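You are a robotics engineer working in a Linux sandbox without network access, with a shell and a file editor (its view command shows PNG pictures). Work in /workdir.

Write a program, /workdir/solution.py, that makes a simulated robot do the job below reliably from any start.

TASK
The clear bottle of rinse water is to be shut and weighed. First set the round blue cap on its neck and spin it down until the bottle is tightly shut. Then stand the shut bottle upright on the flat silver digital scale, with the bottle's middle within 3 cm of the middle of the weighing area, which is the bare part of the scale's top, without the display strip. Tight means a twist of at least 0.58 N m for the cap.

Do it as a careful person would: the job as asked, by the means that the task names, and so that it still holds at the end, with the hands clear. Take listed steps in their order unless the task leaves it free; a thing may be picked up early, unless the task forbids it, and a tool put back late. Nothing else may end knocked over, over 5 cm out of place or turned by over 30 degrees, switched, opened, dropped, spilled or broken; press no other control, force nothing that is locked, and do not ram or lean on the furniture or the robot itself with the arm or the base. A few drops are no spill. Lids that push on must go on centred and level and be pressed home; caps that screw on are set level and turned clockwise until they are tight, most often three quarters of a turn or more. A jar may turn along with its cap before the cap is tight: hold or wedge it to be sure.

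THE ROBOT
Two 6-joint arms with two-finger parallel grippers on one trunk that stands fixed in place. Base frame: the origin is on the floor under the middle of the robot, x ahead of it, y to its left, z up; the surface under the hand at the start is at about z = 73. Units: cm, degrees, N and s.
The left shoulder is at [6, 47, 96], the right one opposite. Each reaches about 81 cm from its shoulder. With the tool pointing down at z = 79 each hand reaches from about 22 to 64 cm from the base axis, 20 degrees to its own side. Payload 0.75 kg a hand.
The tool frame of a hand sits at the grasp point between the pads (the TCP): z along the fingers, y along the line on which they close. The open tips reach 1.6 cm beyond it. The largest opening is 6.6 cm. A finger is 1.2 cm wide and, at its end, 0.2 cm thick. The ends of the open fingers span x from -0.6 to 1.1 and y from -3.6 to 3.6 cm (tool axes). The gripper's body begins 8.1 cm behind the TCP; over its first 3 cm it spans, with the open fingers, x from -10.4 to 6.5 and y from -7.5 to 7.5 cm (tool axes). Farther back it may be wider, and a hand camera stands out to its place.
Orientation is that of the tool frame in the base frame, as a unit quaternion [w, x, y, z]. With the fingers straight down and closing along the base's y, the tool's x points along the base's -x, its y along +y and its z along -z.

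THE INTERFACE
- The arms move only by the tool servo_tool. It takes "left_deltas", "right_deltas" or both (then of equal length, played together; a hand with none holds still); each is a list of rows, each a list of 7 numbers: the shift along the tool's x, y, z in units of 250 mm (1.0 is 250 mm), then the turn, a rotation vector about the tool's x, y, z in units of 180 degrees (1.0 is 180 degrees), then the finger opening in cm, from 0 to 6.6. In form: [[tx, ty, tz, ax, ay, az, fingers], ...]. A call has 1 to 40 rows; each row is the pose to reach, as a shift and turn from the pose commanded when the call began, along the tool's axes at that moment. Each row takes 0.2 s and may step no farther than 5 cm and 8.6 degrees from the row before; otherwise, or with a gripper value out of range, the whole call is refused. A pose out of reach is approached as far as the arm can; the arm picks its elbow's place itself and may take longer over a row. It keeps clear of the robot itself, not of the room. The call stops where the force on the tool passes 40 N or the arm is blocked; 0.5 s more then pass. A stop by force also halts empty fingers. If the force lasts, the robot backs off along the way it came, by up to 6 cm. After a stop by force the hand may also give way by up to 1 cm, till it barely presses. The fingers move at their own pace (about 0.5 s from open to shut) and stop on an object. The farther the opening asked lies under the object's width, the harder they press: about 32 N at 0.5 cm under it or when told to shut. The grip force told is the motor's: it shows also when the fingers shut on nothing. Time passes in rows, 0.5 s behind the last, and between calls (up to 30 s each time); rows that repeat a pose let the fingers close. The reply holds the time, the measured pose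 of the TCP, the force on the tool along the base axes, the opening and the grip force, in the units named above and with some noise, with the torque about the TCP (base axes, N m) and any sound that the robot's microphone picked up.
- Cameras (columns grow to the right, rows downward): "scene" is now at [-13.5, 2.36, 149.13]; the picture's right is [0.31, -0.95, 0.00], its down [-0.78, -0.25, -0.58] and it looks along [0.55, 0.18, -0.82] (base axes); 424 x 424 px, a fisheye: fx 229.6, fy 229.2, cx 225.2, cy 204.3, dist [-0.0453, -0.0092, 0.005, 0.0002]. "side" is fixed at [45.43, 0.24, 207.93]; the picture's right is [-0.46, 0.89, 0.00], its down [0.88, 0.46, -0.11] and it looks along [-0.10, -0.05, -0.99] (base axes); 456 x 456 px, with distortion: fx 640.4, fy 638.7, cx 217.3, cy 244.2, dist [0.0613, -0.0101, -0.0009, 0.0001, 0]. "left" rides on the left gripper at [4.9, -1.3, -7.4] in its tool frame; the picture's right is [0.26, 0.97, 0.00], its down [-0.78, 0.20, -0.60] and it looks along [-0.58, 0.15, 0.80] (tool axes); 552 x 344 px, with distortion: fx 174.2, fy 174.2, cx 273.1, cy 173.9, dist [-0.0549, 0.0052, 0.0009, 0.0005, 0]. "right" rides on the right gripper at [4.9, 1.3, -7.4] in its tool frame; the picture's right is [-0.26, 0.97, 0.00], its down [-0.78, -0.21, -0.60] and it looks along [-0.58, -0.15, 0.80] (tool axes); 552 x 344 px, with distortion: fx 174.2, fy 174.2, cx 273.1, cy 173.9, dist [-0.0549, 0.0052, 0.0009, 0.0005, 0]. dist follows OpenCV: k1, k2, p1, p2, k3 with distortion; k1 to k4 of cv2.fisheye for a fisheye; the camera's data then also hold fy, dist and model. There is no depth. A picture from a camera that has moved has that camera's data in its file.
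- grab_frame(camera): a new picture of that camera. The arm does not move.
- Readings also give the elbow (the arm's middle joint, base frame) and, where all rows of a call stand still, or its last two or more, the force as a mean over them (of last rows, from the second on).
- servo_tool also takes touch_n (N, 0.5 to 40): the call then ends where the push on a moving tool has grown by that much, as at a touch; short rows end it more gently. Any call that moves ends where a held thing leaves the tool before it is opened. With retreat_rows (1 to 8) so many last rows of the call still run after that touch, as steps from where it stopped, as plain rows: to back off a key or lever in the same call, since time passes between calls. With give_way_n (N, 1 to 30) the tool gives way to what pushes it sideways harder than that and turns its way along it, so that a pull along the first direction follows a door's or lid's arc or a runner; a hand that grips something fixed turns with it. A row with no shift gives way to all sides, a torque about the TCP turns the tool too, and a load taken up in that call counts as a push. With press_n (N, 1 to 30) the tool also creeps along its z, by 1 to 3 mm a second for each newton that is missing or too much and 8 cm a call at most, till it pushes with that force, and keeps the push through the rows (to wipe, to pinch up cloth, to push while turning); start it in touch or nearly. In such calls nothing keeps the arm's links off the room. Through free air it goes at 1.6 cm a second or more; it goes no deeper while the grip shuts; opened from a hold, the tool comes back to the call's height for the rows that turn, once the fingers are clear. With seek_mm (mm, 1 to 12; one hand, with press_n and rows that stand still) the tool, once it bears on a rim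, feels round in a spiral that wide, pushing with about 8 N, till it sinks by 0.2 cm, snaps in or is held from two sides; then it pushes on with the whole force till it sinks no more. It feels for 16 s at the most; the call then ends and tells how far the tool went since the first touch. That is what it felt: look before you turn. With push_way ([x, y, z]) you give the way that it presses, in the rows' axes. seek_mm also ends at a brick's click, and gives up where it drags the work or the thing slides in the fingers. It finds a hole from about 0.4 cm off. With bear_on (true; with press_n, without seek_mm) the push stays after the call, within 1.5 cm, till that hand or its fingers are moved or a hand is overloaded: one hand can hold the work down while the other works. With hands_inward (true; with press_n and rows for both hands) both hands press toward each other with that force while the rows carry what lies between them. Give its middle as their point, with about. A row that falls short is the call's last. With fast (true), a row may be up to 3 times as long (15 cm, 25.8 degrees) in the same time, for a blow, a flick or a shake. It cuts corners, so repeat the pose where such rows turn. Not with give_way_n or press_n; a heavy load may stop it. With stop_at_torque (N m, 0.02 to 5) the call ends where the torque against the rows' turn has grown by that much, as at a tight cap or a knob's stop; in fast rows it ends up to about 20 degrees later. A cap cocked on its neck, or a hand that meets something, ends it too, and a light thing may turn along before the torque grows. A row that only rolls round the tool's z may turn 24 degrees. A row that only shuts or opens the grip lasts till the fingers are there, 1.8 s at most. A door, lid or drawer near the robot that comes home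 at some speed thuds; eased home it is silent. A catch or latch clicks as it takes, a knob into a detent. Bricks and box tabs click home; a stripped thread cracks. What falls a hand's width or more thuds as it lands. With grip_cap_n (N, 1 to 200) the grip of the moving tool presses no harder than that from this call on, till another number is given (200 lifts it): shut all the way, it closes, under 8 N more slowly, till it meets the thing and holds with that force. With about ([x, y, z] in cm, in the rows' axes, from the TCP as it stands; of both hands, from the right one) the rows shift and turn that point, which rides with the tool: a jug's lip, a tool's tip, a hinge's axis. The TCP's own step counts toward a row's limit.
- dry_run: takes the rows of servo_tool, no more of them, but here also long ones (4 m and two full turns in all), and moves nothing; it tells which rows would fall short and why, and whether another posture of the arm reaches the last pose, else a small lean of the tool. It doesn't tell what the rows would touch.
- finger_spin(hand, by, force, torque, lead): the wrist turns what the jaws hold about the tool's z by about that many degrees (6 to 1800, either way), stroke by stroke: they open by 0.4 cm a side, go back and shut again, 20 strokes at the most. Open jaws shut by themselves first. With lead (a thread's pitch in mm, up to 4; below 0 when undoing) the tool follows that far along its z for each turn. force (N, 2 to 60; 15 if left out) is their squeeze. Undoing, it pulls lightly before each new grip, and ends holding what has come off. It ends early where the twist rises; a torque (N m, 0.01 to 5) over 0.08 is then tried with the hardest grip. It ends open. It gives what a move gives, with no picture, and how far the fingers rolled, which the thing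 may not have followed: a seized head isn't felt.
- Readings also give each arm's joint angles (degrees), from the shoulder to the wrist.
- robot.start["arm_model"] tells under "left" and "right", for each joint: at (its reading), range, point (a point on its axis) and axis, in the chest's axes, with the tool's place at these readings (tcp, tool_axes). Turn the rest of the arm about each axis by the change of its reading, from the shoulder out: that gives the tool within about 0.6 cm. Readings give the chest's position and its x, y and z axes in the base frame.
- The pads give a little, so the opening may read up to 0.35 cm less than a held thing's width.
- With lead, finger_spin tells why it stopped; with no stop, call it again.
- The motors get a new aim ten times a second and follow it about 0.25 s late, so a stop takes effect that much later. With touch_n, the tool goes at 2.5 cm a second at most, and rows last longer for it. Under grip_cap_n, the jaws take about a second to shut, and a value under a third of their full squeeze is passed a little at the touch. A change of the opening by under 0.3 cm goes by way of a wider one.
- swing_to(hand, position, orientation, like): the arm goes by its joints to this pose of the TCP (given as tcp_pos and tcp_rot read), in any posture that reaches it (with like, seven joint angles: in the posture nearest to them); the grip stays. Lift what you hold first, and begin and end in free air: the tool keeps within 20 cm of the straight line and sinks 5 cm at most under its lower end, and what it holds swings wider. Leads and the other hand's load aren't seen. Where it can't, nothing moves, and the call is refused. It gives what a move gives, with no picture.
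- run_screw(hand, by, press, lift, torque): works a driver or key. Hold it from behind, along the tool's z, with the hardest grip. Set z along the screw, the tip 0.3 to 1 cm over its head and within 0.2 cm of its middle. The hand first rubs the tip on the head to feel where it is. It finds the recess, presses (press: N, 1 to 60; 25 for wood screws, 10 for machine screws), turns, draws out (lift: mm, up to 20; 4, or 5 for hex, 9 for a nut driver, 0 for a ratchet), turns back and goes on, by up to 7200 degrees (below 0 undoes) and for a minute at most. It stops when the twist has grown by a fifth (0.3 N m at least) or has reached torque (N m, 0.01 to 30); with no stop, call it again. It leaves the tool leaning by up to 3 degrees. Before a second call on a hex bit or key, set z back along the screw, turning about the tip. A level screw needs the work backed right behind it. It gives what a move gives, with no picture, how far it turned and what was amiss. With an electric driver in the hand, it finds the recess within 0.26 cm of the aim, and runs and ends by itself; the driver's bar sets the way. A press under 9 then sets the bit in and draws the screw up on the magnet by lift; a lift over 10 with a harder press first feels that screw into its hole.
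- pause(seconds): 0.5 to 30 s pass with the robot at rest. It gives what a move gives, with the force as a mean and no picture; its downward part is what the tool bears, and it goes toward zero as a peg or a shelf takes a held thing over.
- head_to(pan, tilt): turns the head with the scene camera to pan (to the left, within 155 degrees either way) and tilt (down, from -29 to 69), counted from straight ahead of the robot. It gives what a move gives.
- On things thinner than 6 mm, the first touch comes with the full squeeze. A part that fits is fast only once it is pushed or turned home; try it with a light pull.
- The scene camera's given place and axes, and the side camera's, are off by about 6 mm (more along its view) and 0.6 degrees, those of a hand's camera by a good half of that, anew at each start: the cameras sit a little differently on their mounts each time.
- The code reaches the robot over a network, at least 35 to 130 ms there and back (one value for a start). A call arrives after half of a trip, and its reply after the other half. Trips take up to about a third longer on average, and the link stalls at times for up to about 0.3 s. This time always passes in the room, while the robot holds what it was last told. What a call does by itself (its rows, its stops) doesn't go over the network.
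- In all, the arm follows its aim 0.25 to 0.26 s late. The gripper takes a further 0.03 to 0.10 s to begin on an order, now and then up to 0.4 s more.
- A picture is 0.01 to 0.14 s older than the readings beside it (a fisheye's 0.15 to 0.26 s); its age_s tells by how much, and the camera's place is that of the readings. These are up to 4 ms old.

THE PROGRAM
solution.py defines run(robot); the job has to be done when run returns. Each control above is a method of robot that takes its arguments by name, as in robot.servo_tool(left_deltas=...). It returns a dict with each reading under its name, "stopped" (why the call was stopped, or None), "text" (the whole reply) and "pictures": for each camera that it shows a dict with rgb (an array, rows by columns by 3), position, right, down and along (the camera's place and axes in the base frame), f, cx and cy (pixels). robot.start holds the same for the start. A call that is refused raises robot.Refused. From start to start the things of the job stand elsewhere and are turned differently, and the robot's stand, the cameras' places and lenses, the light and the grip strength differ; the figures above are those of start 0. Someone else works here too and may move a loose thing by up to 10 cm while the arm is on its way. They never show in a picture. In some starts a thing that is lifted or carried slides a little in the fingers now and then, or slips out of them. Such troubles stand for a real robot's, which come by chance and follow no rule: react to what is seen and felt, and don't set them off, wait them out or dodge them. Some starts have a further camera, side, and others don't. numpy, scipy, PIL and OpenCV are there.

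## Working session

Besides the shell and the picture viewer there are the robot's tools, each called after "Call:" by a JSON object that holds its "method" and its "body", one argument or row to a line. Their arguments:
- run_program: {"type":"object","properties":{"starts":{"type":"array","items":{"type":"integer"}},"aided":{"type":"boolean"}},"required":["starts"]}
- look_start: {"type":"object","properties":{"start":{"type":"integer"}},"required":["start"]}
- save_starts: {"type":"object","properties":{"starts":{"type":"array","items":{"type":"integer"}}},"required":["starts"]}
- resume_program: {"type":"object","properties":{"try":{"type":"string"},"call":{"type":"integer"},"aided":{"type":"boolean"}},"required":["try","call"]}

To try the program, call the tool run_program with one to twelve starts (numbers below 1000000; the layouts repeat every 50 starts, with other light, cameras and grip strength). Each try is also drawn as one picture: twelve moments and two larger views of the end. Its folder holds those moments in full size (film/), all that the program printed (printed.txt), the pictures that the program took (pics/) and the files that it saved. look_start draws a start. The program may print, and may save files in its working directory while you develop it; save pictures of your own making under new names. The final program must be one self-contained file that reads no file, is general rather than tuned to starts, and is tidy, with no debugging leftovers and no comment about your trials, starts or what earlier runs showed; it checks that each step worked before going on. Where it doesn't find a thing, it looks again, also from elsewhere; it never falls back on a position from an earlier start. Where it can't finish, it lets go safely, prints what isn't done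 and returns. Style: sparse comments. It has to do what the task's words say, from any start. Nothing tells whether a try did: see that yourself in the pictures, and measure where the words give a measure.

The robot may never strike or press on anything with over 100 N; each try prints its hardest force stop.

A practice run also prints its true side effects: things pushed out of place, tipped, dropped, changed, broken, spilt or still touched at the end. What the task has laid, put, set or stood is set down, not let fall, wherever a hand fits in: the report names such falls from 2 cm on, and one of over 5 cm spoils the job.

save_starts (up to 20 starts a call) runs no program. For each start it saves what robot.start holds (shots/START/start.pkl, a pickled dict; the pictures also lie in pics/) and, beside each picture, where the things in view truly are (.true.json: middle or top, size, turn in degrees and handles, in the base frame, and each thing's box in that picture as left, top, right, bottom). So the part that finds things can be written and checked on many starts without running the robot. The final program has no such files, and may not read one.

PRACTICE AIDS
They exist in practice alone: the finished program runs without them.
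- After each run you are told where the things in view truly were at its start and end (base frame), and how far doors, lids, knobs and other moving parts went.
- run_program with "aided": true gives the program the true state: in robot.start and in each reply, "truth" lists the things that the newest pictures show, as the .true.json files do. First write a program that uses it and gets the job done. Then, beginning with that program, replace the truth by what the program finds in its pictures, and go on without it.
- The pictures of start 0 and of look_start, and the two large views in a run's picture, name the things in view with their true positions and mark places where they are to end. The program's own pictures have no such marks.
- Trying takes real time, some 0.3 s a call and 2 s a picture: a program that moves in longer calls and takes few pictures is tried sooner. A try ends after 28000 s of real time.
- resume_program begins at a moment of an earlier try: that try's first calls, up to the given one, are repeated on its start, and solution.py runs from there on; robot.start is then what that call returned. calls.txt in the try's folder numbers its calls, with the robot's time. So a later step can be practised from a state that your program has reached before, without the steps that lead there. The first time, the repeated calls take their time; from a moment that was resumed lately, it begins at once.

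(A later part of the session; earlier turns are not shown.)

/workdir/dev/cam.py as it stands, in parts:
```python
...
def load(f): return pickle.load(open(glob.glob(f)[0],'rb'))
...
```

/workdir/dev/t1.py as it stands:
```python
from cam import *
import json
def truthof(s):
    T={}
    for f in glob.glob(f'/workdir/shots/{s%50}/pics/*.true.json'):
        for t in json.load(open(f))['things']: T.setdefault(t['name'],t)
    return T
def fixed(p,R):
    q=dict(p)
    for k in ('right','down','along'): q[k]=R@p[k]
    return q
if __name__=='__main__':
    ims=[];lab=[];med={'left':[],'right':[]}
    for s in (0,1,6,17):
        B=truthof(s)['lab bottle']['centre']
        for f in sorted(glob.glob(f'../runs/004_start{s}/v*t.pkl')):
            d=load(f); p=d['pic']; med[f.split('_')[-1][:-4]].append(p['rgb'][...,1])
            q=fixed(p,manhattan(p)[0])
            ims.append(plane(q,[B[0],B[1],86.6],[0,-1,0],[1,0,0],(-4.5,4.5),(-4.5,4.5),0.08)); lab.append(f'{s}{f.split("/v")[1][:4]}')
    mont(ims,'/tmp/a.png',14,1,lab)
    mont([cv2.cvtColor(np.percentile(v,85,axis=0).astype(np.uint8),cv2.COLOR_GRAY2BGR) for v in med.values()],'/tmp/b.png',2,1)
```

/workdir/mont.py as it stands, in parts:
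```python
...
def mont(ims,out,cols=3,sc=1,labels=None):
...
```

```bash
cd /workdir && cat src/c_arm.py
```

```text
def room_rotation(view, doubt):
    """The camera's orientation from the room's straight edges, and its weight per degree."""
    big = cv2.resize(view.grey.astype(np.uint8), None, fx=2, fy=2, interpolation=cv2.INTER_CUBIC)
    found = cv2.createLineSegmentDetector(cv2.LSD_REFINE_STD, 0.6).detect(big)[0]
    ends = np.zeros((0, 2, 2)) if found is None else (found.reshape(-1, 2, 2) - 0.5) / 2
    length = np.linalg.norm(ends[:, 0] - ends[:, 1], axis=1)
    keep = (length > 10) & view.shows(ends.mean(1))
    if keep.sum() < 15:
        return view.rot, np.zeros((3, 3))
    a, b = view.rays(ends[keep, 0]), view.rays(ends[keep, 1])
    normals, middles, noise = unit(np.cross(a, b)), unit(a + b), np.hypot(1.2 / length[keep] ** 1.25, 0.004)
    rot, every = view.rot, np.arange(len(a))
    for slack in np.minimum(doubt, (6, 6, 6, 4, 4, 3, 2, 2, 1.5, 1, 1, 0.5, 0.5, 0, 0, 0)):
        normal = normals @ rot.T
        lever = np.sqrt(np.maximum(1 - (middles @ rot.T) ** 2, 0.02))
        axis = np.abs(normal / lever).argmin(1)
        miss = (normal / lever)[every, axis]
        spread = np.hypot(noise, np.radians(slack) / 2)
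        weight = (1 / spread / (1 + (miss / spread / 2) ** 2)) ** 2
        slope = np.radians(np.cross(normal, np.eye(3)[axis]) / lever[every, axis][:, None])
        info = slope.T @ (slope * weight[:, None]) + np.eye(3) * 0.003
        rot = turn(-np.linalg.solve(info, slope.T @ (weight * miss))) @ rot
    return rot, np.linalg.cholesky(np.linalg.inv(np.linalg.inv(info) + np.eye(3) * 0.01)).T


def finger_edges(side, opening):
    return (FINGER_EDGES + [0, opening / 2, 0]) * [1, side, 1]


def dark_edge(view, ends, inside, reach=22):
    """The ends of the straight border of a dark shape nearest the given pixel line, or None."""
    normal = unit(ends[1] - ends[0])[::-1] * [1, -1]
    normal *= -np.sign(normal @ (inside - ends[0]))
    along, across = np.linspace(0, 1, 50), np.arange(-reach, reach + 0.1, 0.5)
    uv = ends[0] + along[:, None, None] * (ends[1] - ends[0]) + across[:, None] * normal
    grey = {d: sample(view.grey, uv + d * normal) for d in (-3, -1, -0.5, 0.5, 1, 3)}
    rise = np.clip((grey[1] - grey[-1]) / (grey[3] + grey[-3] + 80), 0, 0.3) * (grey[-3] < 75)
    first, last = np.indices((len(across), len(across)))
    score = sum(row[np.round(first + (last - first) * t).astype(int)] for row, t in zip(rise, along))
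    if score.max() / len(along) < 0.05:
        return None
    peaks = (score == cv2.dilate(score, np.ones((17, 17), np.uint8))) & (score > 0.75 * score.max())
    outermost = np.argmax(peaks * (1 + first + last))
    offset = np.linspace(across[first.flat[outermost]], across[last.flat[outermost]], len(along))
    for _ in range(3):
        weight = np.maximum(grey[0.5] - grey[-0.5], 0) ** 2 * (np.abs(across - offset[:, None]) < 2) + 1e-9
        seen = (weight * across).sum(1) / weight.sum(1)
        trust = np.minimum(np.sqrt(weight.max(1)), 20) / (1 + ((seen - offset) / 0.4) ** 2)
        offset = np.polyval(np.polyfit(along, seen, 1, w=trust), along)
    return ends + offset[[0, -1], None] * normal


def tool_axes(heading, pitch):
    """Fingers pointing along a heading, so many degrees below level, and closing sideways."""
    h, p = np.radians([heading, pitch])
    z = np.array([np.cos(h) * np.cos(p), np.sin(h) * np.cos(p), -np.sin(p)])
    y = np.array([-np.sin(h), np.cos(h), 0.0])
    return np.column_stack([np.cross(y, z), y, z])


class Arm:
    """One arm, moved in true coordinates: its pictures calibrate its joints and its camera's mount."""

    def __init__(self, link, name):
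        self.link, self.name = link, name
        model = link.state["arm_model"][name]
        chest, axes = np.array(link.state["chest position"]), np.array(link.state["chest axes"])
        self.real = np.linalg.norm(model["axis"], axis=1) > 0.5
        self.axes = unit(np.array(model["axis"])[self.real] @ axes)
        self.points = np.array(model["point"])[self.real] @ axes + chest
        self.home = np.array(model["at"])[self.real]
        self.limits = np.array(model["range"])[self.real]
        self.home_pos = np.array(model["tcp"]) @ axes + chest
        self.home_rot = Rotation.from_matrix((np.array(model["tool_axes"]) @ axes).T).as_matrix()
        self.shoulder = self.points[1]
        self.grip = OPEN
        self.offsets, self.mount = np.zeros(6), np.zeros(6)
        self.edges, self.shots, self.marks, self.current = [], [], [], {}

    def reading(self, key):
        return np.array(self.link.state[f"{self.name}_{key}"], float)

    @property
    def joints(self):
        return self.reading("joint angles")[self.real]

    @property
    def opening(self):
        return float(self.reading("opening"))

    def read_pose(self):
        return self.reading("tcp_pos"), Rotation.from_quat(np.roll(self.reading("tcp_rot"), -1)).as_matrix()

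    def forward(self, joints):
        """The tool's place and axes, and each joint's axis and point."""
        rot, shift, axes, points = np.eye(3), np.zeros(3), [], []
        for step, axis, point in zip(turn(self.axes * (joints - self.home)[:, None]), self.axes, self.points):
            axes.append(rot @ axis)
            points.append(rot @ point + shift)
            shift, rot = shift + rot @ (point - step @ point), rot @ step
        return rot @ self.home_pos + shift, rot @ self.home_rot, np.array(axes), np.array(points)

    def corrected(self, joints, pos, rot, offsets):
        read_pos, read_rot = self.forward(joints)[:2]
        true_pos, true_rot = self.forward(joints + offsets)[:2]
        return pos + true_pos - read_pos, true_rot @ read_rot.T @ rot

    def pose(self):
        return self.corrected(self.joints, *self.read_pose(), self.offsets)

    def solve(self, pos, rot):
        """True joint angles for a pose, with the elbow up and the forearm not rolled over."""
        upper, fore = np.linalg.norm(self.points[[2, 4]] - self.points[[1, 2]], axis=1)
        wrist = self.wrist(pos, rot)
        span = min(np.linalg.norm(wrist - self.shoulder), upper + fore - 0.2)
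        wrist = self.shoulder + unit(wrist - self.shoulder) * span
        joints = self.home.copy()
        for _ in range(25):
            _, now, axes, points = self.forward(joints)
            slope = np.radians(np.cross(axes[:3], points[4] - points[:3])).T
            joints[:3] += np.clip(np.linalg.solve(slope, wrist - points[4]), -10, 10)
            twist = np.linalg.solve(axes[3:] @ axes[3:].T + np.eye(3) * 0.02, axes[3:] @ rotvec(rot @ now.T))
            joints[3:] += np.clip(twist, -25, 25)
            joints[3] = np.clip(joints[3], -60, 60)
        return joints

    def wrist(self, pos, rot):
        return pos - rot[:, 2] * np.linalg.norm(self.home_pos - self.points[4])

    def slack(self, pos, rot):
        """How much farther the arm could stretch at a pose."""
        length = np.linalg.norm(self.points[[2, 4]] - self.points[[1, 2]], axis=1).sum()
        return length - np.linalg.norm(self.wrist(pos, rot) - self.shoulder)

    def bearing(self, point):
        return float(np.degrees(np.arctan2(point[1] - self.shoulder[1], point[0] - self.shoulder[0])))

    def servo(self, rows, **options):
        rows = [[float(v) for v in row] for row in rows]
        return self.link.call("servo_tool", **{f"{self.name}_deltas": rows}, **options)

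    def shift(self, way, spin=(0, 0, 0), step=2.5, rest=0, **options):
        """Shifts and turns the commanded pose, along the base's axes."""
        rot = self.read_pose()[1]
        way, spin = np.asarray(way, float) @ rot, np.asarray(spin, float) @ rot
        count = int(np.clip(np.ceil(max(np.linalg.norm(way) / step, np.linalg.norm(spin) / 7)), 1, 40 - rest))
        rows = [[*(way * t / 25), *(spin * t / 180), self.grip] for t in np.arange(1, count + 1) / count]
        return self.servo(rows + rows[-1:] * rest, **options)

    def move(self, pos, rot=None, tries=1, within=0.1, **options):
        """Goes to a true pose; further tries take out what friction left over."""
        rot = self.pose()[1] if rot is None else rot
        goal_pos, goal_rot = self.corrected(self.solve(pos, rot), pos, rot, -self.offsets)
        for done in range(tries):
            now_pos, now_rot = self.read_pose()
            way, spin = goal_pos - now_pos, rotvec(goal_rot @ now_rot.T)
            if done and np.linalg.norm(way) < within and np.linalg.norm(spin) < 0.7:
                break
            if self.shift(way, spin, **options)["stopped"]:
                return False
        log("move", self.name, pos, "err", self.pose()[0] - pos, rotvec(self.pose()[1] @ rot.T), done + 1)  # DEV
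        return True

    def fingers(self, opening, rows=1, **options):
        self.grip = opening
        self.servo([[0] * 6 + [opening]] * rows, **options)

    def camera(self, shot, offsets, mount):
        pos, rot = self.corrected(*shot["read"], offsets)
        return pos + rot @ (shot["place"] + mount[:3]), rot @ turn(mount[3:]) @ shot["axes"]

    def look(self):
        """A picture from the hand, placed by the calibration, which it also improves."""
        view = View(self.link.call("grab_frame", camera=self.name)["pictures"][self.name])
        pos, rot = self.read_pose()
        shot = {"read": (self.joints, pos, rot), "place": (view.pos - pos) @ rot, "axes": rot.T @ view.rot,
                "sightings": []}
        view.pos, view.rot = shot["place"] + self.mount[:3], turn(self.mount[3:]) @ shot["axes"]
        for side in (-1, 1):
            self.trace_finger(view, shot, finger_edges(side, self.opening))
        view.pos, view.rot = self.camera(shot, self.offsets, self.mount)
        shot["room"] = room_rotation(view, 6 if len(self.shots) < 3 else 1.5)
        self.shots.append(shot)
        self.calibrate(view)
        return view

    def trace_finger(self, view, shot, edges):
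        """Masks a finger out of a view placed in tool axes, and notes where its edges show."""
        uv = view.project(edges)
        if self.opening > OPEN - 0.1 and len(self.edges) < 12:
            for edge, (near, far) in zip(edges, uv):
                ends = dark_edge(view, np.array([near + 0.05 * (far - near), far]), uv.mean((0, 1)))
                if ends is not None:
                    self.edges.append((edge, view.rays(ends) @ shot["axes"].T))
        way = unit(uv[:, 1] - uv[:, 0])
        wedge = np.vstack([uv[:, 0] - 9 * way, (uv[:, 0] + 900 * way)[::-1]]).astype(np.int32)
        cv2.fillPoly(view.free, [wedge], 0)
        cv2.polylines(view.free, [wedge], True, 0, 7 if self.shots else 25)

    def note(self, view, name, point, z):
        """Adds a thing at a known height, seen in the newest view; gives its place."""
        if name not in self.current or gap(self.marks[self.current[name]], point) > 1.0:
            self.current[name] = len(self.marks)
            self.marks.append(at_height(point, z))
        seen = view.local(point)
        self.shots[-1]["sightings"].append((self.current[name], seen))
        self.calibrate(view)
        place = view.on_level(view.pixels(seen), z)[0]
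        log("note", self.name, name, "raw", point, "now", view.pos + view.rot @ seen, place, truth(name), self.offsets, self.mount)  # DEV
        return place

    def calibrate(self, view):
        def misses(x):
            offsets, mount, marks = x[:6], x[6:12], x[12:].reshape(-1, 2)
            out = [offsets / [1.5, 1.5, 1.5, 4, 3, 4], mount / [0.4, 0.3, 0.5, 0.25, 0.25, 0.25],
                   (self.forward(self.home + offsets)[0] - self.home_pos) / 0.5]
            twist = turn(mount[3:])
            for edge, rays in self.edges:
                out.append(rays @ twist.T @ unit(np.cross(*(edge - self.shots[0]["place"] - mount[:3]))) / 0.003)
            for shot in self.shots[-16:]:
                pos, rot = self.camera(shot, offsets, mount)
                out.append(shot["room"][1] @ rotvec(rot @ shot["room"][0].T))
                for mark, seen in shot["sightings"]:
                    expected = (at_height(marks[mark], self.marks[mark][2]) - pos) @ rot
                    far = np.linalg.norm(expected)
                    out.append((unit(expected) - unit(seen)) * far / (0.03 + 0.003 * far))
                    out.append([(far - np.linalg.norm(seen)) / (0.04 + 0.0006 * far ** 2)])
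            return np.concatenate(out)

        x = np.concatenate([self.offsets, self.mount, *(mark[:2] for mark in self.marks)])
        for _ in range(2):
            miss = misses(x)
            slope = np.column_stack([(misses(x + d) - miss) / 1e-3 for d in np.eye(len(x)) * 1e-3])
            step = np.zeros(len(x))
            for scale in (50, 10, 5, 3, 3, 3):
                weight = 1 / np.hypot(1, (miss + slope @ step) / scale)
                step = -np.linalg.lstsq(slope * weight[:, None], miss * weight, rcond=None)[0]
            x = x + step
        self.offsets, self.mount = x[:6], x[6:12]
        self.marks = [at_height(xy, mark[2]) for xy, mark in zip(x[12:].reshape(-1, 2), self.marks)]
        view.pos, view.rot = self.camera(self.shots[-1], self.offsets, self.mount)


class Link:
    """The robot and its newest readings."""

    def __init__(self, robot):
        self.robot, self.state = robot, dict(robot.start)

    def call(self, control, **arguments):
        reply = getattr(self.robot, control)(**arguments)
        self.state.update(reply)
        record(control, arguments, reply, self)  # DEV
        return reply
```

```bash
cd /workdir && cat dev/hooks.py dev/lib.py dev/e3.py dev/e4.py dev/t7.py; ls runs dev
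```

```text
import pickle
np.set_printoptions(suppress=True,linewidth=200,precision=2)
_log=None; _n=[0]; _T={}
def log(*a):
    global _log
    if _log is None: _log=open('log.txt','w')
    print(*[round(float(x),2) if isinstance(x,(float,np.floating)) else x for x in a],file=_log,flush=True)
def truth(name):
    t=_T.get({'rim':'lab bottle','scale':'digital scale pan'}.get(name,name))
    return '' if t is None else f"T{t.get('centre',t.get('top'))} y{t.get('yaw')} t{t.get('tilt')}"
def record(control,args,r,link):
    _n[0]+=1
    for t in r.get('truth') or []: _T[t['name']]=t
    if control=='grab_frame':
        d={k:v for k,v in link.state.items() if k!='pictures'}; d['pic']=r['pictures'][args['camera']]
        d['cal']={h:(a.offsets,a.mount) for h,a in getattr(link,'arms',{}).items()}
        pickle.dump(d,open(f"v{_n[0]:03d}_{args['camera']}.pkl",'wb')); log(f"#{_n[0]} pic",args['camera'],*((truth('cap'),truth('rim')) if r.get('truth') else ())); return
    h=args.get('hand') or ('left' if 'left_deltas' in args else 'right')
    extra=[l for l in r['text'].split('\n') if not l.startswith(('t:','left_','right_','chest','head','left joints','right joints'))]
    o={k:(np.round(v,2).tolist() if not isinstance(v,str) else v) for k,v in args.items() if 'deltas' not in k}
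    a=getattr(link,'arms',{}).get(h)
    log(f"  #{_n[0]} t{r['t']}",'' if control=='servo_tool' else control,h[0],o or '',*((a.pose()[0],'j6',a.joints[5]) if a else ()),'F',r[h+'_force'],'Mz',r[h+'_torque'][2],'w',r[h+'_opening'],r[h+'_grasp_force'],r['stopped'] or '',*extra)
from cam import load,glob,mont,plane,rotof,manhattan,pickle,sideview
from t1 import truthof,fixed
for _f in sorted(glob.glob('/workdir/src/*.py')): exec(open(_f).read())
np.set_printoptions(suppress=True,linewidth=170,precision=2)
def log(*a): pass
def truth(n): return ''
def record(*a): pass
class Fake:
    def __init__(s,d): s.state=dict(d)
    def set(s,d): s.state.update(d); s.d=d
    def call(s,c,camera): return {'pictures':{camera:s.d['pic']}}
PAD=np.array([0.3,0,0.6])
def steep(arm,p,least=2.0):
    for pitch in range(90,0,-5):
        R=tool_axes(arm.bearing(p),pitch)
        if arm.slack(p,R)>least: break
    return R
def run(robot):
    link=Link(robot); L,R=Arm(link,'left'),Arm(link,'right'); link.arms={'left':L,'right':R}
    for t in robot.start['truth']: _T[t['name']]=t
    RIM=BENCH+BOTTLE_HEIGHT
    B=at_height(_T['lab bottle']['centre'],RIM); C=np.array(_T['cap']['centre'])
    link.call('head_to',pan=0,tilt=52)
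    L.look(); R.look()
    W=np.array([max(C[0]-4,36),4.,RIM])
    for z in (90,80):
        L.move(at_height(C,z),tool_axes(10,90),rest=1); v=L.look(); C=L.note(v,'cap',find_cap(v),74.3)
    L.move(at_height(C,77.5),tool_axes(10,90),tries=2)
    L.move(at_height(C,75.2),tool_axes(10,90),tries=2,step=1); L.look()
    L.fingers(0); L.look()
    L.move(at_height(C,80)); L.move(at_height(C+[0,13,0],80)); v=L.look(); link.call('grab_frame',camera='side')
    d=tool_axes(R.bearing(B),0)[:,2]
    for p in (B+UP*12,B+UP*6):
        R.move(p,steep(R,p),rest=1); v=R.look(); B=R.note(v,'rim',find_rim(v,B,3),RIM)
    Q=tool_axes(R.bearing(B),55); g=B-UP*1.0-Q@PAD
    R.move(g+UP*3.5,Q,tries=2); R.move(g,Q,tries=3,step=1); R.fingers(0)
    Q=tool_axes(R.bearing(W),55); g2=W-UP*1.0-Q@PAD
    R.move(g+UP*1.2,tries=2); R.move(g2+UP*1.2,Q,tries=2,step=1.2); R.move(g2,Q,tries=3,step=.5); R.fingers(OPEN)
    B=W
    R.move(g2+UP*5)
    for p in (B+UP*7,):
        R.move(p,steep(R,p),rest=1); v=R.look(); B=R.note(v,'rim',find_rim(v,B,3),RIM)
    Q=tool_axes(R.bearing(B),0); d=Q[:,2]
    R.move(B-d*7+UP*1,Q); R.look()
    g=at_height(B,82.9)+d*0.3
    R.move(g-d*5+UP*1.5,Q,tries=2); R.move(g+UP*1.5,Q,tries=2,step=1);R.move(g,Q,tries=3,step=1); R.look(); R.fingers(0); R.look()
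    link.call('pause',seconds=2); R.look()
    link.call('grab_frame',camera='side')
    L.move(at_height(L.pose()[0],96))
    for z,hd in ((96,-10),(93,70)):
        L.move(at_height(B,z)+tool_axes(hd,0)[:,2]*2.5,tool_axes(hd,90),rest=1,tries=2); v=L.look(); rim=find_rim(v,B,3)
        if rim is not None: B=L.note(v,'rim',rim,RIM)
        p,Q=L.pose(); c,s=fit_cap(v,p-UP*.9); held=(c-p)@Q; log('held',held,s)
    Q=tool_axes(70,90); g=B+UP*1.3-Q@held
    L.move(g+UP*2.5,Q,tries=2); L.move(g+UP*.6,Q,tries=4,step=.6); L.look()
    for i in range(5):
        L.shift(-UP*.5,rest=1); L.look()
    L.servo([[0]*7]*6,press_n=6); L.look()
    for i in range(4):
        L.servo([[0,0,0,0,0,k*7.5/180,0] for k in range(1,4)],press_n=6,stop_at_torque=.4); L.look()
    R.look()
    link.call('grab_frame',camera='side')
def run(robot):
    link=Link(robot); log('arm_model' in robot.start)
    def S(rows,**k): link.call('servo_tool',left_deltas=rows,**k); link.call('grab_frame',camera='right'); log('   read',link.state['left_tcp_pos'],link.state['left_joint angles'][6],link.state['right_torque'][2],link.state['right_opening'])
    S([[0]*7]*10,press_n=8,seek_mm=5)
    for i in range(5):
        S([[0,0,0,0,0,k*7.5/180,0] for k in range(1,4)],press_n=5,stop_at_torque=.4)
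    S([[0]*6+[6]]); S([[0,0,0,0,0,-k*20/180,6] for k in range(1,4)])
    for i in range(2):
        link.call('finger_spin',hand='left',by=400,force=20,torque=0.7,lead=3); link.call('grab_frame',camera='right'); log('   read',link.state['left_tcp_pos'],link.state['left_joint angles'][6])
from lib import *
import time
for s in range(40):
    d=load(f'../shots/{s}/start.pkl'); T=truthof(s); v=View(d['pictures']['scene']); v.rot=room_rotation(v,1)[0]
    B=np.array(T['lab bottle']['centre']); P=np.array(T['digital scale pan']['top']); C=np.array(T.get('cap',{'centre':[34,8,74.3]})['centre'])
    g=bottle_guesses(v); sc=np.array(v.dbg[:2]); t=time.time(); S=find_scale(v,(45,-15),32); t=time.time()-t; c=find_cap(v)
    if c is not None: c=v.on_level(v.project(c),74.3)[0]
    k=Fake(d); k.set({'pic':d['pictures']['right']}); w=Arm(k,'right').look(); S2=find_scale(w,P,12)
    print(s,'B',(g[0]-B)[:2].round(1),sc,'C',c if c is None else (c-C)[:2].round(1),'S',S and (S.pan-P)[:2].round(1),'%.2f'%v.dbg,S2 and (S2.pan-P)[:2].round(1),'%.2f'%w.dbg)
print(t)
dev:
base.py
cam.py
e1.py
e2.py
e3.py
e4.py
e5.py
hooks.py
lib.py
t1.py
t2.py
t3.py
t4.py
t5.py
t6.py
t7.py

runs:
003_start0
004_start0
004_start1
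004_start17
004_start18
004_start5
004_start6
005_start0
006_start0
007_start0
008_start14
008_start17
008_start5
```

```bash
cd /workdir && cut -c1-220 runs/006_start0/log.txt | tail -100; cat runs/007_start0/log.txt | cut -c1-400; cat dev/e5.py; cat summ.py
```

```text
move left [43.81 26.   80.  ] err [ 0.13 -0.59  0.63] [-0.71  0.09  0.23] 1
#17 pic left T[44.1, 25.5, 79.8] y-90.0 t2 T[45.5, -5.5, 79.8] y-32.0 t0
#18 pic side T[44.1, 25.5, 79.8] y-90.0 t2 T[45.5, -5.5, 79.8] y-32.0 t0
  #19 t17.6  r  [45.46 -5.46 98.8 ] j6 -3.6 F [-20.8, -23.1, -8.8] Mz -0.07 w 6.6 0.0 
move right [45.5 -5.5 98.6] err [-0.04  0.04  0.2 ] [-0.23 -0.16 -0.29] 1
#20 pic right T[44.1, 25.6, 79.8] y-90.0 t2 T[45.5, -5.5, 79.8] y-32.0 t0
note right rim raw [45.15 -5.37 86.24] now [45.08 -5.44 86.53] [45.06 -5.45 86.6 ] T[45.5, -5.5, 79.8] y-32.0 t0 [-1.11  0.05 -0.32  3.15  1.15  4.3 ] [ 0.13 -0.07  0.11 -0.07  0.03 -0.07]
  #21 t19.4  r  [45.51 -5.32 93.18] j6 -4.5 F [5.0, 7.0, 7.3] Mz -0.06 w 6.6 0.0 
move right [45.5 -5.5 92.6] err [0.01 0.18 0.58] [ 0.51 -0.71  0.41] 1
#22 pic right T[44.0, 25.6, 79.8] y-90.0 t2 T[45.5, -5.5, 79.8] y-32.0 t0
note right rim raw [45.13 -5.39 86.57] now [45.13 -5.4  86.58] [45.12 -5.4  86.6 ] T[45.5, -5.5, 79.8] y-32.0 t0 [-1.1   0.03 -0.3   3.14  1.12  4.38] [ 0.12 -0.07  0.1  -0.05  0.07 -0.1 ]
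  #23 t21.4  r  [45.03 -5.68 87.58] j6 -4.5 F [13.4, 15.2, -4.6] Mz 0.01 w 6.6 0.1 
  #24 t22.2  r  [45.19 -5.53 89.67] j6 -4.7 F [14.4, 14.2, -2.5] Mz -0.04 w 6.6 0.0 
move right [45.06 -5.48 89.76] err [ 0.13 -0.05 -0.09] [ 0.05 -0.14 -0.06] 2
  #25 t23.6  r  [45.14 -5.19 88.53] j6 -4.4 F [-0.9, -0.1, 4.4] Mz 0.04 w 6.6 0.0 
  #26 t24.8  r  [44.98 -5.46 85.97] j6 -4.8 F [-3.8, -2.4, 5.3] Mz 0.0 w 6.6 0.0 
  #27 t25.6  r  [45.07 -5.56 85.88] j6 -5.1 F [5.3, 7.0, 2.5] Mz 0.0 w 6.6 0.1 
move right [45.06 -5.48 86.26] err [ 0.02 -0.09 -0.39] [0.09 0.06 0.01] 3
  #28 t27.1  r  [45.21 -5.6  86.11] j6 -4.3 F [2.2, 2.1, 4.5] Mz 0.02 w 3.7 31.1 
  #29 t27.9  r  [44.87 -5.79 86.21] j6 -3.8 F [-1.0, -2.8, -2.8] Mz -0.04 w 3.65 30.1 
  #30 t28.8  r  [44.75 -5.8  86.25] j6 -4.1 F [-3.1, -3.2, -10.5] Mz 0.01 w 3.65 30.5 
move right [45.06 -5.48 87.46] err [-0.3  -0.32 -1.21] [-1.29  1.16  0.05] 2
  #31 t31.4  r  [39.85  3.76 89.01] j6 -3.4 F [-11.9, -20.2, -3.8] Mz 0.01 w 3.65 29.9 
  #32 t32.5  r  [39.93  4.17 87.53] j6 -4.8 F [-12.7, -19.2, -3.9] Mz 0.04 w 3.65 30.1 
move right [39.95  3.92 87.46] err [-0.01  0.25  0.07] [ 0.22 -0.21  0.39] 2
  #33 t33.7  r  [40.07  4.19 86.8 ] j6 -4.9 F [-2.1, -2.3, 1.2] Mz 0.02 w 3.65 29.8 
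  #34 t34.7  r  [40.15  4.08 86.54] j6 -3.9 F [4.1, 4.4, 1.8] Mz -0.06 w 3.65 30.2 
  #35 t35.6  r  [40.07  4.06 86.31] j6 -4.2 F [2.0, 5.5, 2.2] Mz 0.0 w 3.65 29.8 
move right [39.95  3.92 86.26] err [0.12 0.14 0.04] [ 0.49 -0.3  -0.15] 3
  #36 t36.6  r  [40.06  4.05 86.29] j6 -4.3 F [1.8, 4.5, 1.8] Mz 0.06 w 6.6 0.0 
  #37 t37.7  r  [39.62  3.5  88.88] j6 -4.1 F [-0.9, -3.3, -8.2] Mz -0.03 w 6.6 0.0 
move right [39.95  3.92 91.26] err [-0.33 -0.42 -2.39] [-2.18  1.38 -0.1 ] 1
  #38 t39.0  r  [39.89  4.01 96.18] j6 -4.4 F [-15.9, -23.7, -6.0] Mz -0.03 w 6.6 0.0 
move right [40.   4.  93.6] err [-0.11  0.01  2.58] [ 2.13 -1.12  0.01] 1
#39 pic right T[44.1, 25.6, 80.1] y-90.0 t2 T[40.8, 4.5, 79.8] y-21.0 t0
note right rim raw [40.23  4.74 86.52] now [40.22  4.74 86.54] [40.2   4.72 86.6 ] T[40.8, 4.5, 79.8] y-21.0 t0 [-0.85  0.   -0.31  3.13  1.14  4.63] [ 0.12 -0.07  0.1  -0.06  0.08 -0.11]
  #40 t41.9  r  [36.8  -0.5  88.01] j6 -4.4 F [2.2, 5.2, 3.9] Mz -0.11 w 6.6 0.1 
move right [36.34 -1.12 87.6 ] err [0.46 0.62 0.41] [ 0.31 -0.13  0.23] 1
#41 pic right T[44.1, 25.6, 80.1] y-90.0 t2 T[40.8, 4.5, 79.8] y-21.0 t0
  #42 t43.2  r  [37.33  0.26 83.92] j6 -5.1 F [-4.9, -9.5, 9.6] Mz 0.09 w 6.6 0.0 
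  #43 t44.0  r  [37.68  0.7  84.36] j6 -5.2 F [-5.9, -10.4, 9.0] Mz 0.08 w 6.6 0.1 
move right [37.61  0.8  84.4 ] err [ 0.07 -0.1  -0.04] [ 0.21 -0.48 -0.06] 2
  #44 t45.8  r  [40.31  4.98 84.59] j6 -5.1 F [-7.1, -13.9, 8.4] Mz 0.0 w 6.6 0.2 
  #45 t46.6  r  [40.33  5.13 84.41] j6 -4.7 F [-8.2, -12.6, 8.9] Mz -0.04 w 6.6 0.0 
move right [40.37  4.97 84.4 ] err [-0.03  0.16  0.01] [-0.01  0.17  0.03] 2
  #46 t47.6  r  [40.33  4.98 82.76] j6 -4.7 F [-8.3, -10.4, 9.6] Mz -0.09 w 6.6 0.0 
  #47 t48.5  r  [40.35  4.97 82.75] j6 -4.7 F [-7.4, -9.8, 8.8] Mz -0.09 w 6.6 0.1 
  #48 t49.3  r  [40.44  4.95 82.77] j6 -5.1 F [-6.5, -9.2, 6.6] Mz -0.06 w 6.6 0.1 
move right [40.37  4.97 82.9 ] err [ 0.07 -0.02 -0.13] [-0.18 -0.14  0.07] 3
#49 pic right T[44.2, 25.6, 80.2] y-90.0 t2 T[40.8, 4.5, 79.8] y-21.0 t0
  #50 t50.8  r  [40.51  5.07 83.22] j6 -5.0 F [-2.4, -3.7, 3.1] Mz -0.08 w 5.72 31.3 
#51 pic right T[44.2, 25.6, 80.2] y-90.0 t2 T[40.8, 4.6, 79.8] y-19.0 t0
  #52 t53.7 pause r {'seconds': 2} [40.64  5.05 83.27] j6 -5.0 F [-3.4, -4.9, 4.2] Mz -0.02 w 5.65 28.8 
#53 pic right T[44.2, 25.6, 80.3] y-90.0 t2 T[40.9, 4.6, 79.8] y-19.0 t0
#54 pic side T[44.2, 25.6, 80.3] y-90.0 t2 T[40.9, 4.6, 79.8] y-19.0 t0
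  #55 t55.8  l  [43.76 25.65 95.05] j6 38.5 F [-0.8, -0.1, -8.6] Mz -0.01 w 4.47 31.7 
move left [44.03 25.46 96.  ] err [-0.27  0.18 -0.95] [0.51 0.95 0.03] 1
  #56 t58.5  l  [42.95  4.2  97.97] j6 38.0 F [-19.8, 23.8, -8.6] Mz -0.02 w 4.47 31.3 
  #57 t59.5  l  [42.68  4.36 95.16] j6 38.0 F [14.7, -15.6, 6.5] Mz 0.05 w 4.47 31.8 
move left [42.66  4.28 96.  ] err [ 0.02  0.07 -0.84] [ 0.83  0.36 -0.08] 2
#58 pic left T[42.9, 4.4, 94.4] y-110.0 t1 T[40.9, 4.7, 79.8] y-19.0 t0
note left rim raw [40.91  4.71 86.36] now [40.89  4.73 86.46] [40.86  4.73 86.6 ] T[40.9, 4.7, 79.8] y-19.0 t0 [ 0.01  0.15 -0.2  -0.14  0.08  1.34] [ 0.03  0.03  0.08 -0.06  0.05  0.02]
held [-0.06  0.05  0.78] 1.0
  #59 t63.1  l  [41.68  7.01 91.81] j6 116.3 F [20.6, -23.2, 2.3] Mz -0.02 w 4.47 32.3 
  #60 t64.2  l  [41.63  7.23 92.93] j6 117.0 F [20.1, -22.3, 2.4] Mz -0.05 w 4.47 32.2 
move left [41.72  7.07 93.  ] err [-0.09  0.16 -0.07] [-0.04 -0.05  0.22] 2
#61 pic left T[41.7, 7.5, 92.1] y-30.0 t0 T[40.9, 4.7, 79.8] y-19.0 t0
note left rim raw [40.9   4.5  86.48] now [40.74  4.55 86.52] [40.74  4.53 86.6 ] T[40.9, 4.7, 79.8] y-19.0 t0 [ 0.1  -0.23  0.4  -0.1  -0.28  1.37] [ 0.02  0.02  0.08 -0.15  0.14 -0.03]
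held [0.02 0.04 0.76] 1.0
  #62 t65.8  l  [40.87  4.66 93.23] j6 119.5 F [-17.4, 21.8, -6.0] Mz -0.03 w 4.47 31.8 
  #63 t66.7  l  [40.83  4.48 91.15] j6 119.2 F [-17.9, 21.0, -4.2] Mz 0.03 w 4.47 31.9 
move left [40.79  4.54 91.16] err [ 0.05 -0.06 -0.  ] [-0.09 -0.05 -0.09] 2
  #64 t68.1  l  [40.84  4.38 89.71] j6 119.1 F [3.9, -5.5, 5.8] Mz -0.02 w 4.47 32.1 
  #65 t68.9  l  [40.72  4.52 89.02] j6 119.1 F [5.8, -6.3, 5.6] Mz -0.01 w 4.47 31.9 
  #66 t69.7  l  [40.64  4.6  88.94] j6 119.4 F [-12.3, 16.4, -1.5] Mz -0.02 w 4.47 32.0 
  #67 t70.5  l  [40.79  4.62 89.28] j6 119.4 F [-18.4, 21.4, -3.4] Mz 0.04 w 4.47 32.0 
move left [40.79  4.54 89.26] err [0.01 0.08 0.03] [ 0.32 -0.05  0.06] 4
#68 pic left T[40.9, 4.9, 88.4] y-30.0 t0 T[40.9, 4.7, 79.8] y-19.0 t0
  #69 t71.9  l  [40.86  4.55 89.11] j6 119.4 F [-3.5, 6.3, 3.9] Mz 0.03 w 4.47 32.4 
#70 pic left T[41.0, 4.8, 88.2] y-30.0 t0 T[40.9, 4.7, 79.8] y-19.0 t0
  #71 t73.2  l  [40.97  4.42 88.83] j6 119.4 F [2.8, -3.9, 8.0] Mz 0.0 w 4.47 32.0 
#72 pic left T[41.1, 4.7, 87.9] y-30.0 t0 T[40.9, 4.7, 79.8] y-19.0 t0
  #73 t74.5  l  [40.99  4.39 88.83] j6 119.4 F [11.4, -14.0, 17.5] Mz -0.03 w 4.47 32.0 
#74 pic left T[41.1, 4.7, 87.9] y-30.0 t0 T[40.9, 4.7, 79.8] y-19.0 t0
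  #75 t75.8  l  [41.06  4.35 88.86] j6 119.4 F [10.6, -12.0, 21.5] Mz 0.03 w 4.47 31.6 
#76 pic left T[41.2, 4.6, 87.9] y-30.0 t1 T[41.0, 4.6, 79.8] y-19.0 t0
  #77 t77.7  l  [41.11  4.31 88.87] j6 119.4 F [7.9, -9.9, 21.7] Mz 0.0 w 4.47 31.8 
#78 pic left T[41.2, 4.6, 87.9] y-30.0 t1 T[41.0, 4.6, 79.8] y-19.0 t0
  #79 t79.8  l {'press_n': 6} [41.1   4.31 88.88] j6 119.4 F [-3.1, 4.8, 13.4] Mz -0.01 w 4.47 31.9 
#80 pic left T[41.3, 4.6, 87.9] y-30.0 t1 T[41.0, 4.6, 79.8] y-19.0 t0
  #81 t81.4  l {'press_n': 6, 'stop_at_torque': 0.4} [40.69  3.97 88.84] j6 97.7 F [6.2, -12.8, 18.0] Mz 0.16 w 4.47 31.5 
#82 pic left T[40.9, 4.2, 87.9] y-52.0 t1 T[41.0, 4.6, 79.8] y-19.0 t0
  #83 t83.0  l {'press_n': 6, 'stop_at_torque': 0.4} [40.65  4.01 88.85] j6 75.1 F [-1.4, -1.8, 10.6] Mz 0.08 w 4.47 31.9 
#84 pic left T[40.9, 4.2, 87.9] y-75.0 t1 T[41.1, 4.6, 79.8] y-19.0 t0
  #85 t84.5  l {'press_n': 6, 'stop_at_torque': 0.4} [40.61  3.97 88.84] j6 52.8 F [-3.5, -0.3, 13.6] Mz 0.13 w 4.47 32.1 
#86 pic left T[40.9, 4.0, 87.9] y-97.0 t1 T[41.1, 4.6, 79.8] y-19.0 t0
  #87 t86.1  l {'press_n': 6, 'stop_at_torque': 0.4} [40.58  3.87 88.8 ] j6 30.1 F [3.5, -8.5, 13.7] Mz 0.13 w 4.47 31.6 
#88 pic left T[40.9, 3.8, 87.9] y-120.0 t1 T[41.1, 4.6, 79.8] y-19.0 t0
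#89 pic right T[40.9, 3.8, 87.9] y-120.0 t1 T[41.1, 4.6, 79.8] y-19.0 t0
#90 pic side T[40.9, 3.8, 87.9] y-120.0 t1 T[41.1, 4.6, 79.8] y-19.0 t0
True
  #1 t81.6  l {'press_n': 8, 'seek_mm': 5} F [-7.9, 9.9, -3.3] Mz 0.02 w 4.45 31.6 stopped in row 10 (left hand): it sank and bears again, or is held from two sides; the commanded pose is now the measured one the left tool went since the first touch: [-0.02, 0.01, -1.58] stopped in row 10 (left hand): it sank and bears again, or is held from two sides; the commanded pose is now the measured one
#2 pic right T[41.1, 4.7, 86.3] y-31.0 t0 T[41.1, 4.7, 79.8] y-19.0 t0
   read [41.01, 4.46, 87.24] 119.2 -0.01 5.22
  #3 t82.9  l {'press_n': 5, 'stop_at_torque': 0.4} F [3.5, -3.0, 8.3] Mz 0.05 w 4.45 31.8 
#4 pic right T[41.2, 4.6, 86.3] y-53.0 t0 T[41.2, 4.6, 79.8] y-19.0 t0
   read [41.02, 4.46, 87.2] 97.1 0.01 5.15
  #5 t84.2  l {'press_n': 5, 'stop_at_torque': 0.4} F [4.6, -5.6, 9.2] Mz 0.1 w 4.45 32.1 
#6 pic right T[41.3, 4.6, 86.3] y-75.0 t0 T[41.3, 4.6, 79.8] y-19.0 t0
   read [41.05, 4.49, 87.17] 74.6 0.03 5.12
  #7 t85.5  l {'press_n': 5, 'stop_at_torque': 0.4} F [-3.1, 3.9, 7.8] Mz 0.12 w 4.45 32.2 
#8 pic right T[41.4, 4.5, 86.3] y-98.0 t0 T[41.4, 4.5, 79.8] y-19.0 t0
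   read [41.1, 4.51, 87.16] 52.3 -0.03 5.1
  #9 t86.8  l {'press_n': 5, 'stop_at_torque': 0.4} F [-4.2, 5.7, 7.4] Mz 0.1 w 4.45 31.6 
#10 pic right T[41.5, 4.4, 86.3] y-120.0 t0 T[41.5, 4.5, 79.8] y-19.0 t0
   read [41.23, 4.53, 87.14] 30.0 -0.02 5.1
  #11 t88.2  l {'press_n': 5, 'stop_at_torque': 0.4} F [2.8, 0.2, 11.5] Mz 0.06 w 4.45 31.8 
#12 pic right T[41.6, 4.4, 86.2] y-143.0 t1 T[41.6, 4.4, 79.8] y-19.0 t1
   read [41.36, 4.55, 87.08] 7.3 -0.15 5.08
  #13 t90.2  l  F [3.3, -3.4, 0.4] Mz 0.03 w 5.95 0.1 
#14 pic right T[41.6, 4.4, 86.2] y-143.0 t0 T[41.6, 4.4, 79.8] y-19.0 t0
   read [41.34, 4.56, 87.08] 7.2 0.09 5.0
  #15 t91.5  l  F [3.3, -4.6, 4.8] Mz -0.02 w 5.95 0.0 
#16 pic right T[41.6, 4.5, 86.2] y-143.0 t0 T[41.6, 4.4, 79.8] y-19.0 t0
   read [41.19, 4.33, 86.61] 66.0 0.08 4.97
  #17 t110.0 finger_spin l {'hand': 'left', 'by': 400, 'force': 20, 'torque': 0.7, 'lead': 3} F [-5.8, 7.4, -1.8] Mz 0.11 w 5.62 0.0 the arm was blocked (hand on the other arm); the commanded pose is now the measured one stops so far: 1 stopped: the arm was blocked (hand on the other arm); the commanded pose is now the measured one fingers rolled: 101.0 strokes: 2
#18 pic right T[41.0, 4.3, 86.1] y82.0 t0 T[41.0, 4.3, 79.8] y-23.0 t0
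   read [40.88, 4.22, 86.47] -64.0
  #19 t142.1 finger_spin l {'hand': 'left', 'by': 400, 'force': 20, 'torque': 0.7, 'lead': 3} F [-4.8, 7.7, -2.3] Mz -1.26 w 5.75 0.0 the arm was blocked (hand on the other arm); the commanded pose is now the measured one stops so far: 2 stopped: the arm was blocked (hand on the other arm); the commanded pose is now the measured one fingers rolled: 6.0 strokes: 1
#20 pic right T[40.9, 4.2, 86.0] y56.0 t0 T[40.9, 4.2, 79.8] y-28.0 t0
   read [40.67, 4.05, 87.58] -91.7
def run(robot):
    link=Link(robot); L,R=Arm(link,'left'),Arm(link,'right'); link.arms={'left':L,'right':R}; out={}
    for A,P in ((L,[38,14,99]),(R,[42,-12,99])):
        ap,aR=A.read_pose(); rec=out[A.name]=[]
        def go(p,Q):
            nonlocal ap,aR
            w=(p-ap)@aR; s=rotvec(aR.T@Q); n=int(max(1,np.ceil(np.linalg.norm(w)/2),np.ceil(np.linalg.norm(s)/6)))
            A.servo([[*(w*t/n/25),*(s*t/n/180),6.6] for t in range(1,n+1)]); ap,aR=p,Q
            rec.append([link.state['t'],*A.solve(p,Q),*A.solve(*A.read_pose()),*A.reading('force')])
        P=np.array(P,float); Q=tool_axes(A.bearing(P),80); go(P,Q); q=A.solve(P,Q)
        for d in [3,0,0,0]+[.3]*3+[-.3]*12+[-3,0,0,0,0,0,0]+[.3]*12+[0]*4:
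            q=q+d*np.array([1,1,-1,1,1,1]); go(*A.forward(q)[:2])
    pickle.dump(out,open('lag.pkl','wb'))
import pickle,json,glob,sys,os
for s in sorted(map(int,os.listdir('shots'))):
    d=pickle.load(open(f'shots/{s}/start.pkl','rb'))
    T={}
    for f in glob.glob(f'shots/{s}/pics/*.true.json'):
        j=json.load(open(f))
        for t in (j if isinstance(j,list) else j['things']):
            T.setdefault(t['name'],t)
    g=lambda n,k='centre':T.get(n,{}).get(k)
    p=d['pictures']
    print(s,len(p),'B',g('lab bottle'),'C',g('cap'),'P',g('digital scale pan','top'),g('digital scale pan','yaw'),'st',g('blue tube stand'),p['left']['rgb'].shape[:2],p['left']['f'],p['scene']['f'],p['scene']['position'])
```

View /workdir/start0/pics/000_scene.png

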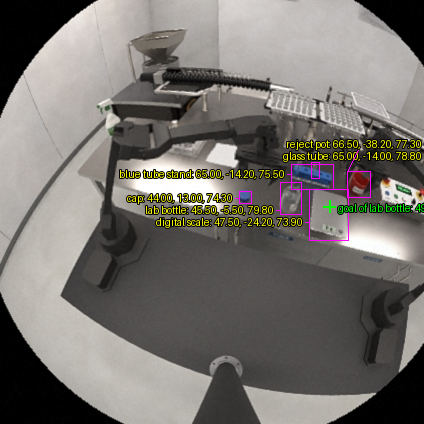

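```bash
cd /workdir && ls runs/006_start0 runs/006_start0/pics | head -80; cat mont.py; cd dev && python3 -c "
from lib import *
ims=[load(f'../runs/006_start0/v{n}.pkl')['pic']['rgb'] for n in ('022_right','039_right','041_right','049_right','058_left','089_right')]
mont(ims,'/tmp/m.png',2,1.4)
d=load('../shots/0/start.pkl'); print(d['arm_model'])
"
```

```text
runs/006_start0:
calls.txt
film
film.png
log.txt
pics
printed.txt
solution.py
v002_left.pkl
v003_right.pkl
v005_left.pkl
v007_left.pkl
v012_left.pkl
v014_left.pkl
v017_left.pkl
v018_side.pkl
v020_right.pkl
v022_right.pkl
v039_right.pkl
v041_right.pkl
v049_right.pkl
v051_right.pkl
v053_right.pkl
v054_side.pkl
v058_left.pkl
v061_left.pkl
v068_left.pkl
v070_left.pkl
v072_left.pkl
v074_left.pkl
v076_left.pkl
v078_left.pkl
v080_left.pkl
v082_left.pkl
v084_left.pkl
v086_left.pkl
v088_left.pkl
v089_right.pkl
v090_side.pkl

runs/006_start0/pics:
000_left.json
000_left.png
000_right.json
000_right.png
000_scene.json
000_scene.png
000_side.json
000_side.png
002_left.json
002_left.png
003_right.json
003_right.png
005_left.json
005_left.png
008_left.json
008_left.png
013_left.json
013_left.png
016_left.json
016_left.png
019_left.json
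019_left.png
020_side.json
020_side.png
023_right.json
023_right.png
025_right.json
025_right.png
045_right.json
045_right.png
048_right.json
048_right.png
057_right.json
057_right.png
059_right.json
059_right.png
062_right.json
062_right.png
063_side.json
import cv2,numpy as np,sys
def mont(ims,out,cols=3,sc=1,labels=None):
    ims=[cv2.imread(i) if isinstance(i,str) else i for i in ims]
    ims=[cv2.resize(i,None,fx=sc,fy=sc,interpolation=cv2.INTER_CUBIC) for i in ims]
    h=max(i.shape[0] for i in ims); w=max(i.shape[1] for i in ims)
    rows=(len(ims)+cols-1)//cols
    M=np.zeros((rows*h,cols*w,3),np.uint8)
    for k,i in enumerate(ims):
        i=i.copy()
        if labels: cv2.putText(i,str(labels[k]),(3,14),cv2.FONT_HERSHEY_SIMPLEX,0.5,(0,255,255),1)
        M[k//cols*h:k//cols*h+i.shape[0],k%cols*w:k%cols*w+i.shape[1]]=i
    cv2.imwrite(out,M)
if __name__=='__main__':
    mont(sys.argv[4:],sys.argv[1],int(sys.argv[2]),float(sys.argv[3]),[a.split('/')[-1][:-4] for a in sys.argv[4:]])
{'left': {'at': [54.11, 27.48, 0.0, 67.95, -0.02, 85.45, 53.94], 'range': [[-175.0, 175.0], [-104.0, 70.0], [0.0, 0.0], [2.0, 178.0], [-175.0, 175.0], [-105.0, 126.0], [-175.0, 175.0]], 'point': [[6.0, 47.0, -4.8], [6.0, 47.0, 0.0], [6.0, 47.0, 0.0], [17.21, 31.5, 23.87], [28.89, 15.37, 21.97], [34.72, 7.31, 21.02], [34.63, 7.44, 10.55]], 'axis': [[0.0, 0.0, -1.0], [0.8101, 0.5863, 0.0], [0.0, 0.0, 0.0], [0.8101, 0.5863, 0.0], [-0.5836, 0.8065, 0.0948], [0.8101, 0.5862, 0.0004], [0.0087, -0.0128, 0.9999]], 'slides': [False, False, False, False, False, False, False], 'tcp': [34.56, 7.57, 1.05], 'tool_axes': [[-1.0, 0.0021, 0.008], [0.0022, 0.9999, 0.0128], [-0.0079, 0.0128, -0.9999]]}, 'right': {'at': [35.07, 9.56, 0.0, 85.74, -0.02, 85.45, 34.87], 'range': [[-175.0, 175.0], [-104.0, 70.0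], [0.0, 0.0], [2.0, 178.0], [-175.0, 175.0], [-105.0, 126.0], [-175.0, 175.0]], 'point': [[6.0, -47.0, -4.81], [6.0, -47.0, 0.0], [6.0, -47.0, 0.0], [14.89, -40.76, 28.59], [31.18, -29.32, 26.74], [39.33, -23.6, 25.82], [39.22, -23.68, 15.35]], 'axis': [[0.0, 0.0, 1.0], [-0.5746, 0.8184, 0.0], [0.0, 0.0, 0.0], [-0.5746, 0.8184, 0.0], [0.8149, 0.5721, -0.0925], [-0.5746, 0.8184, -0.0003], [-0.0106, -0.0078, -0.9999]], 'slides': [False, False, False, False, False, False, False], 'tcp': [39.13, -23.75, 5.85], 'tool_axes': [[-0.9999, -0.0027, 0.0099], [-0.0028, 1.0, -0.0078], [-0.0098, -0.0078, -0.9999]]}}
```

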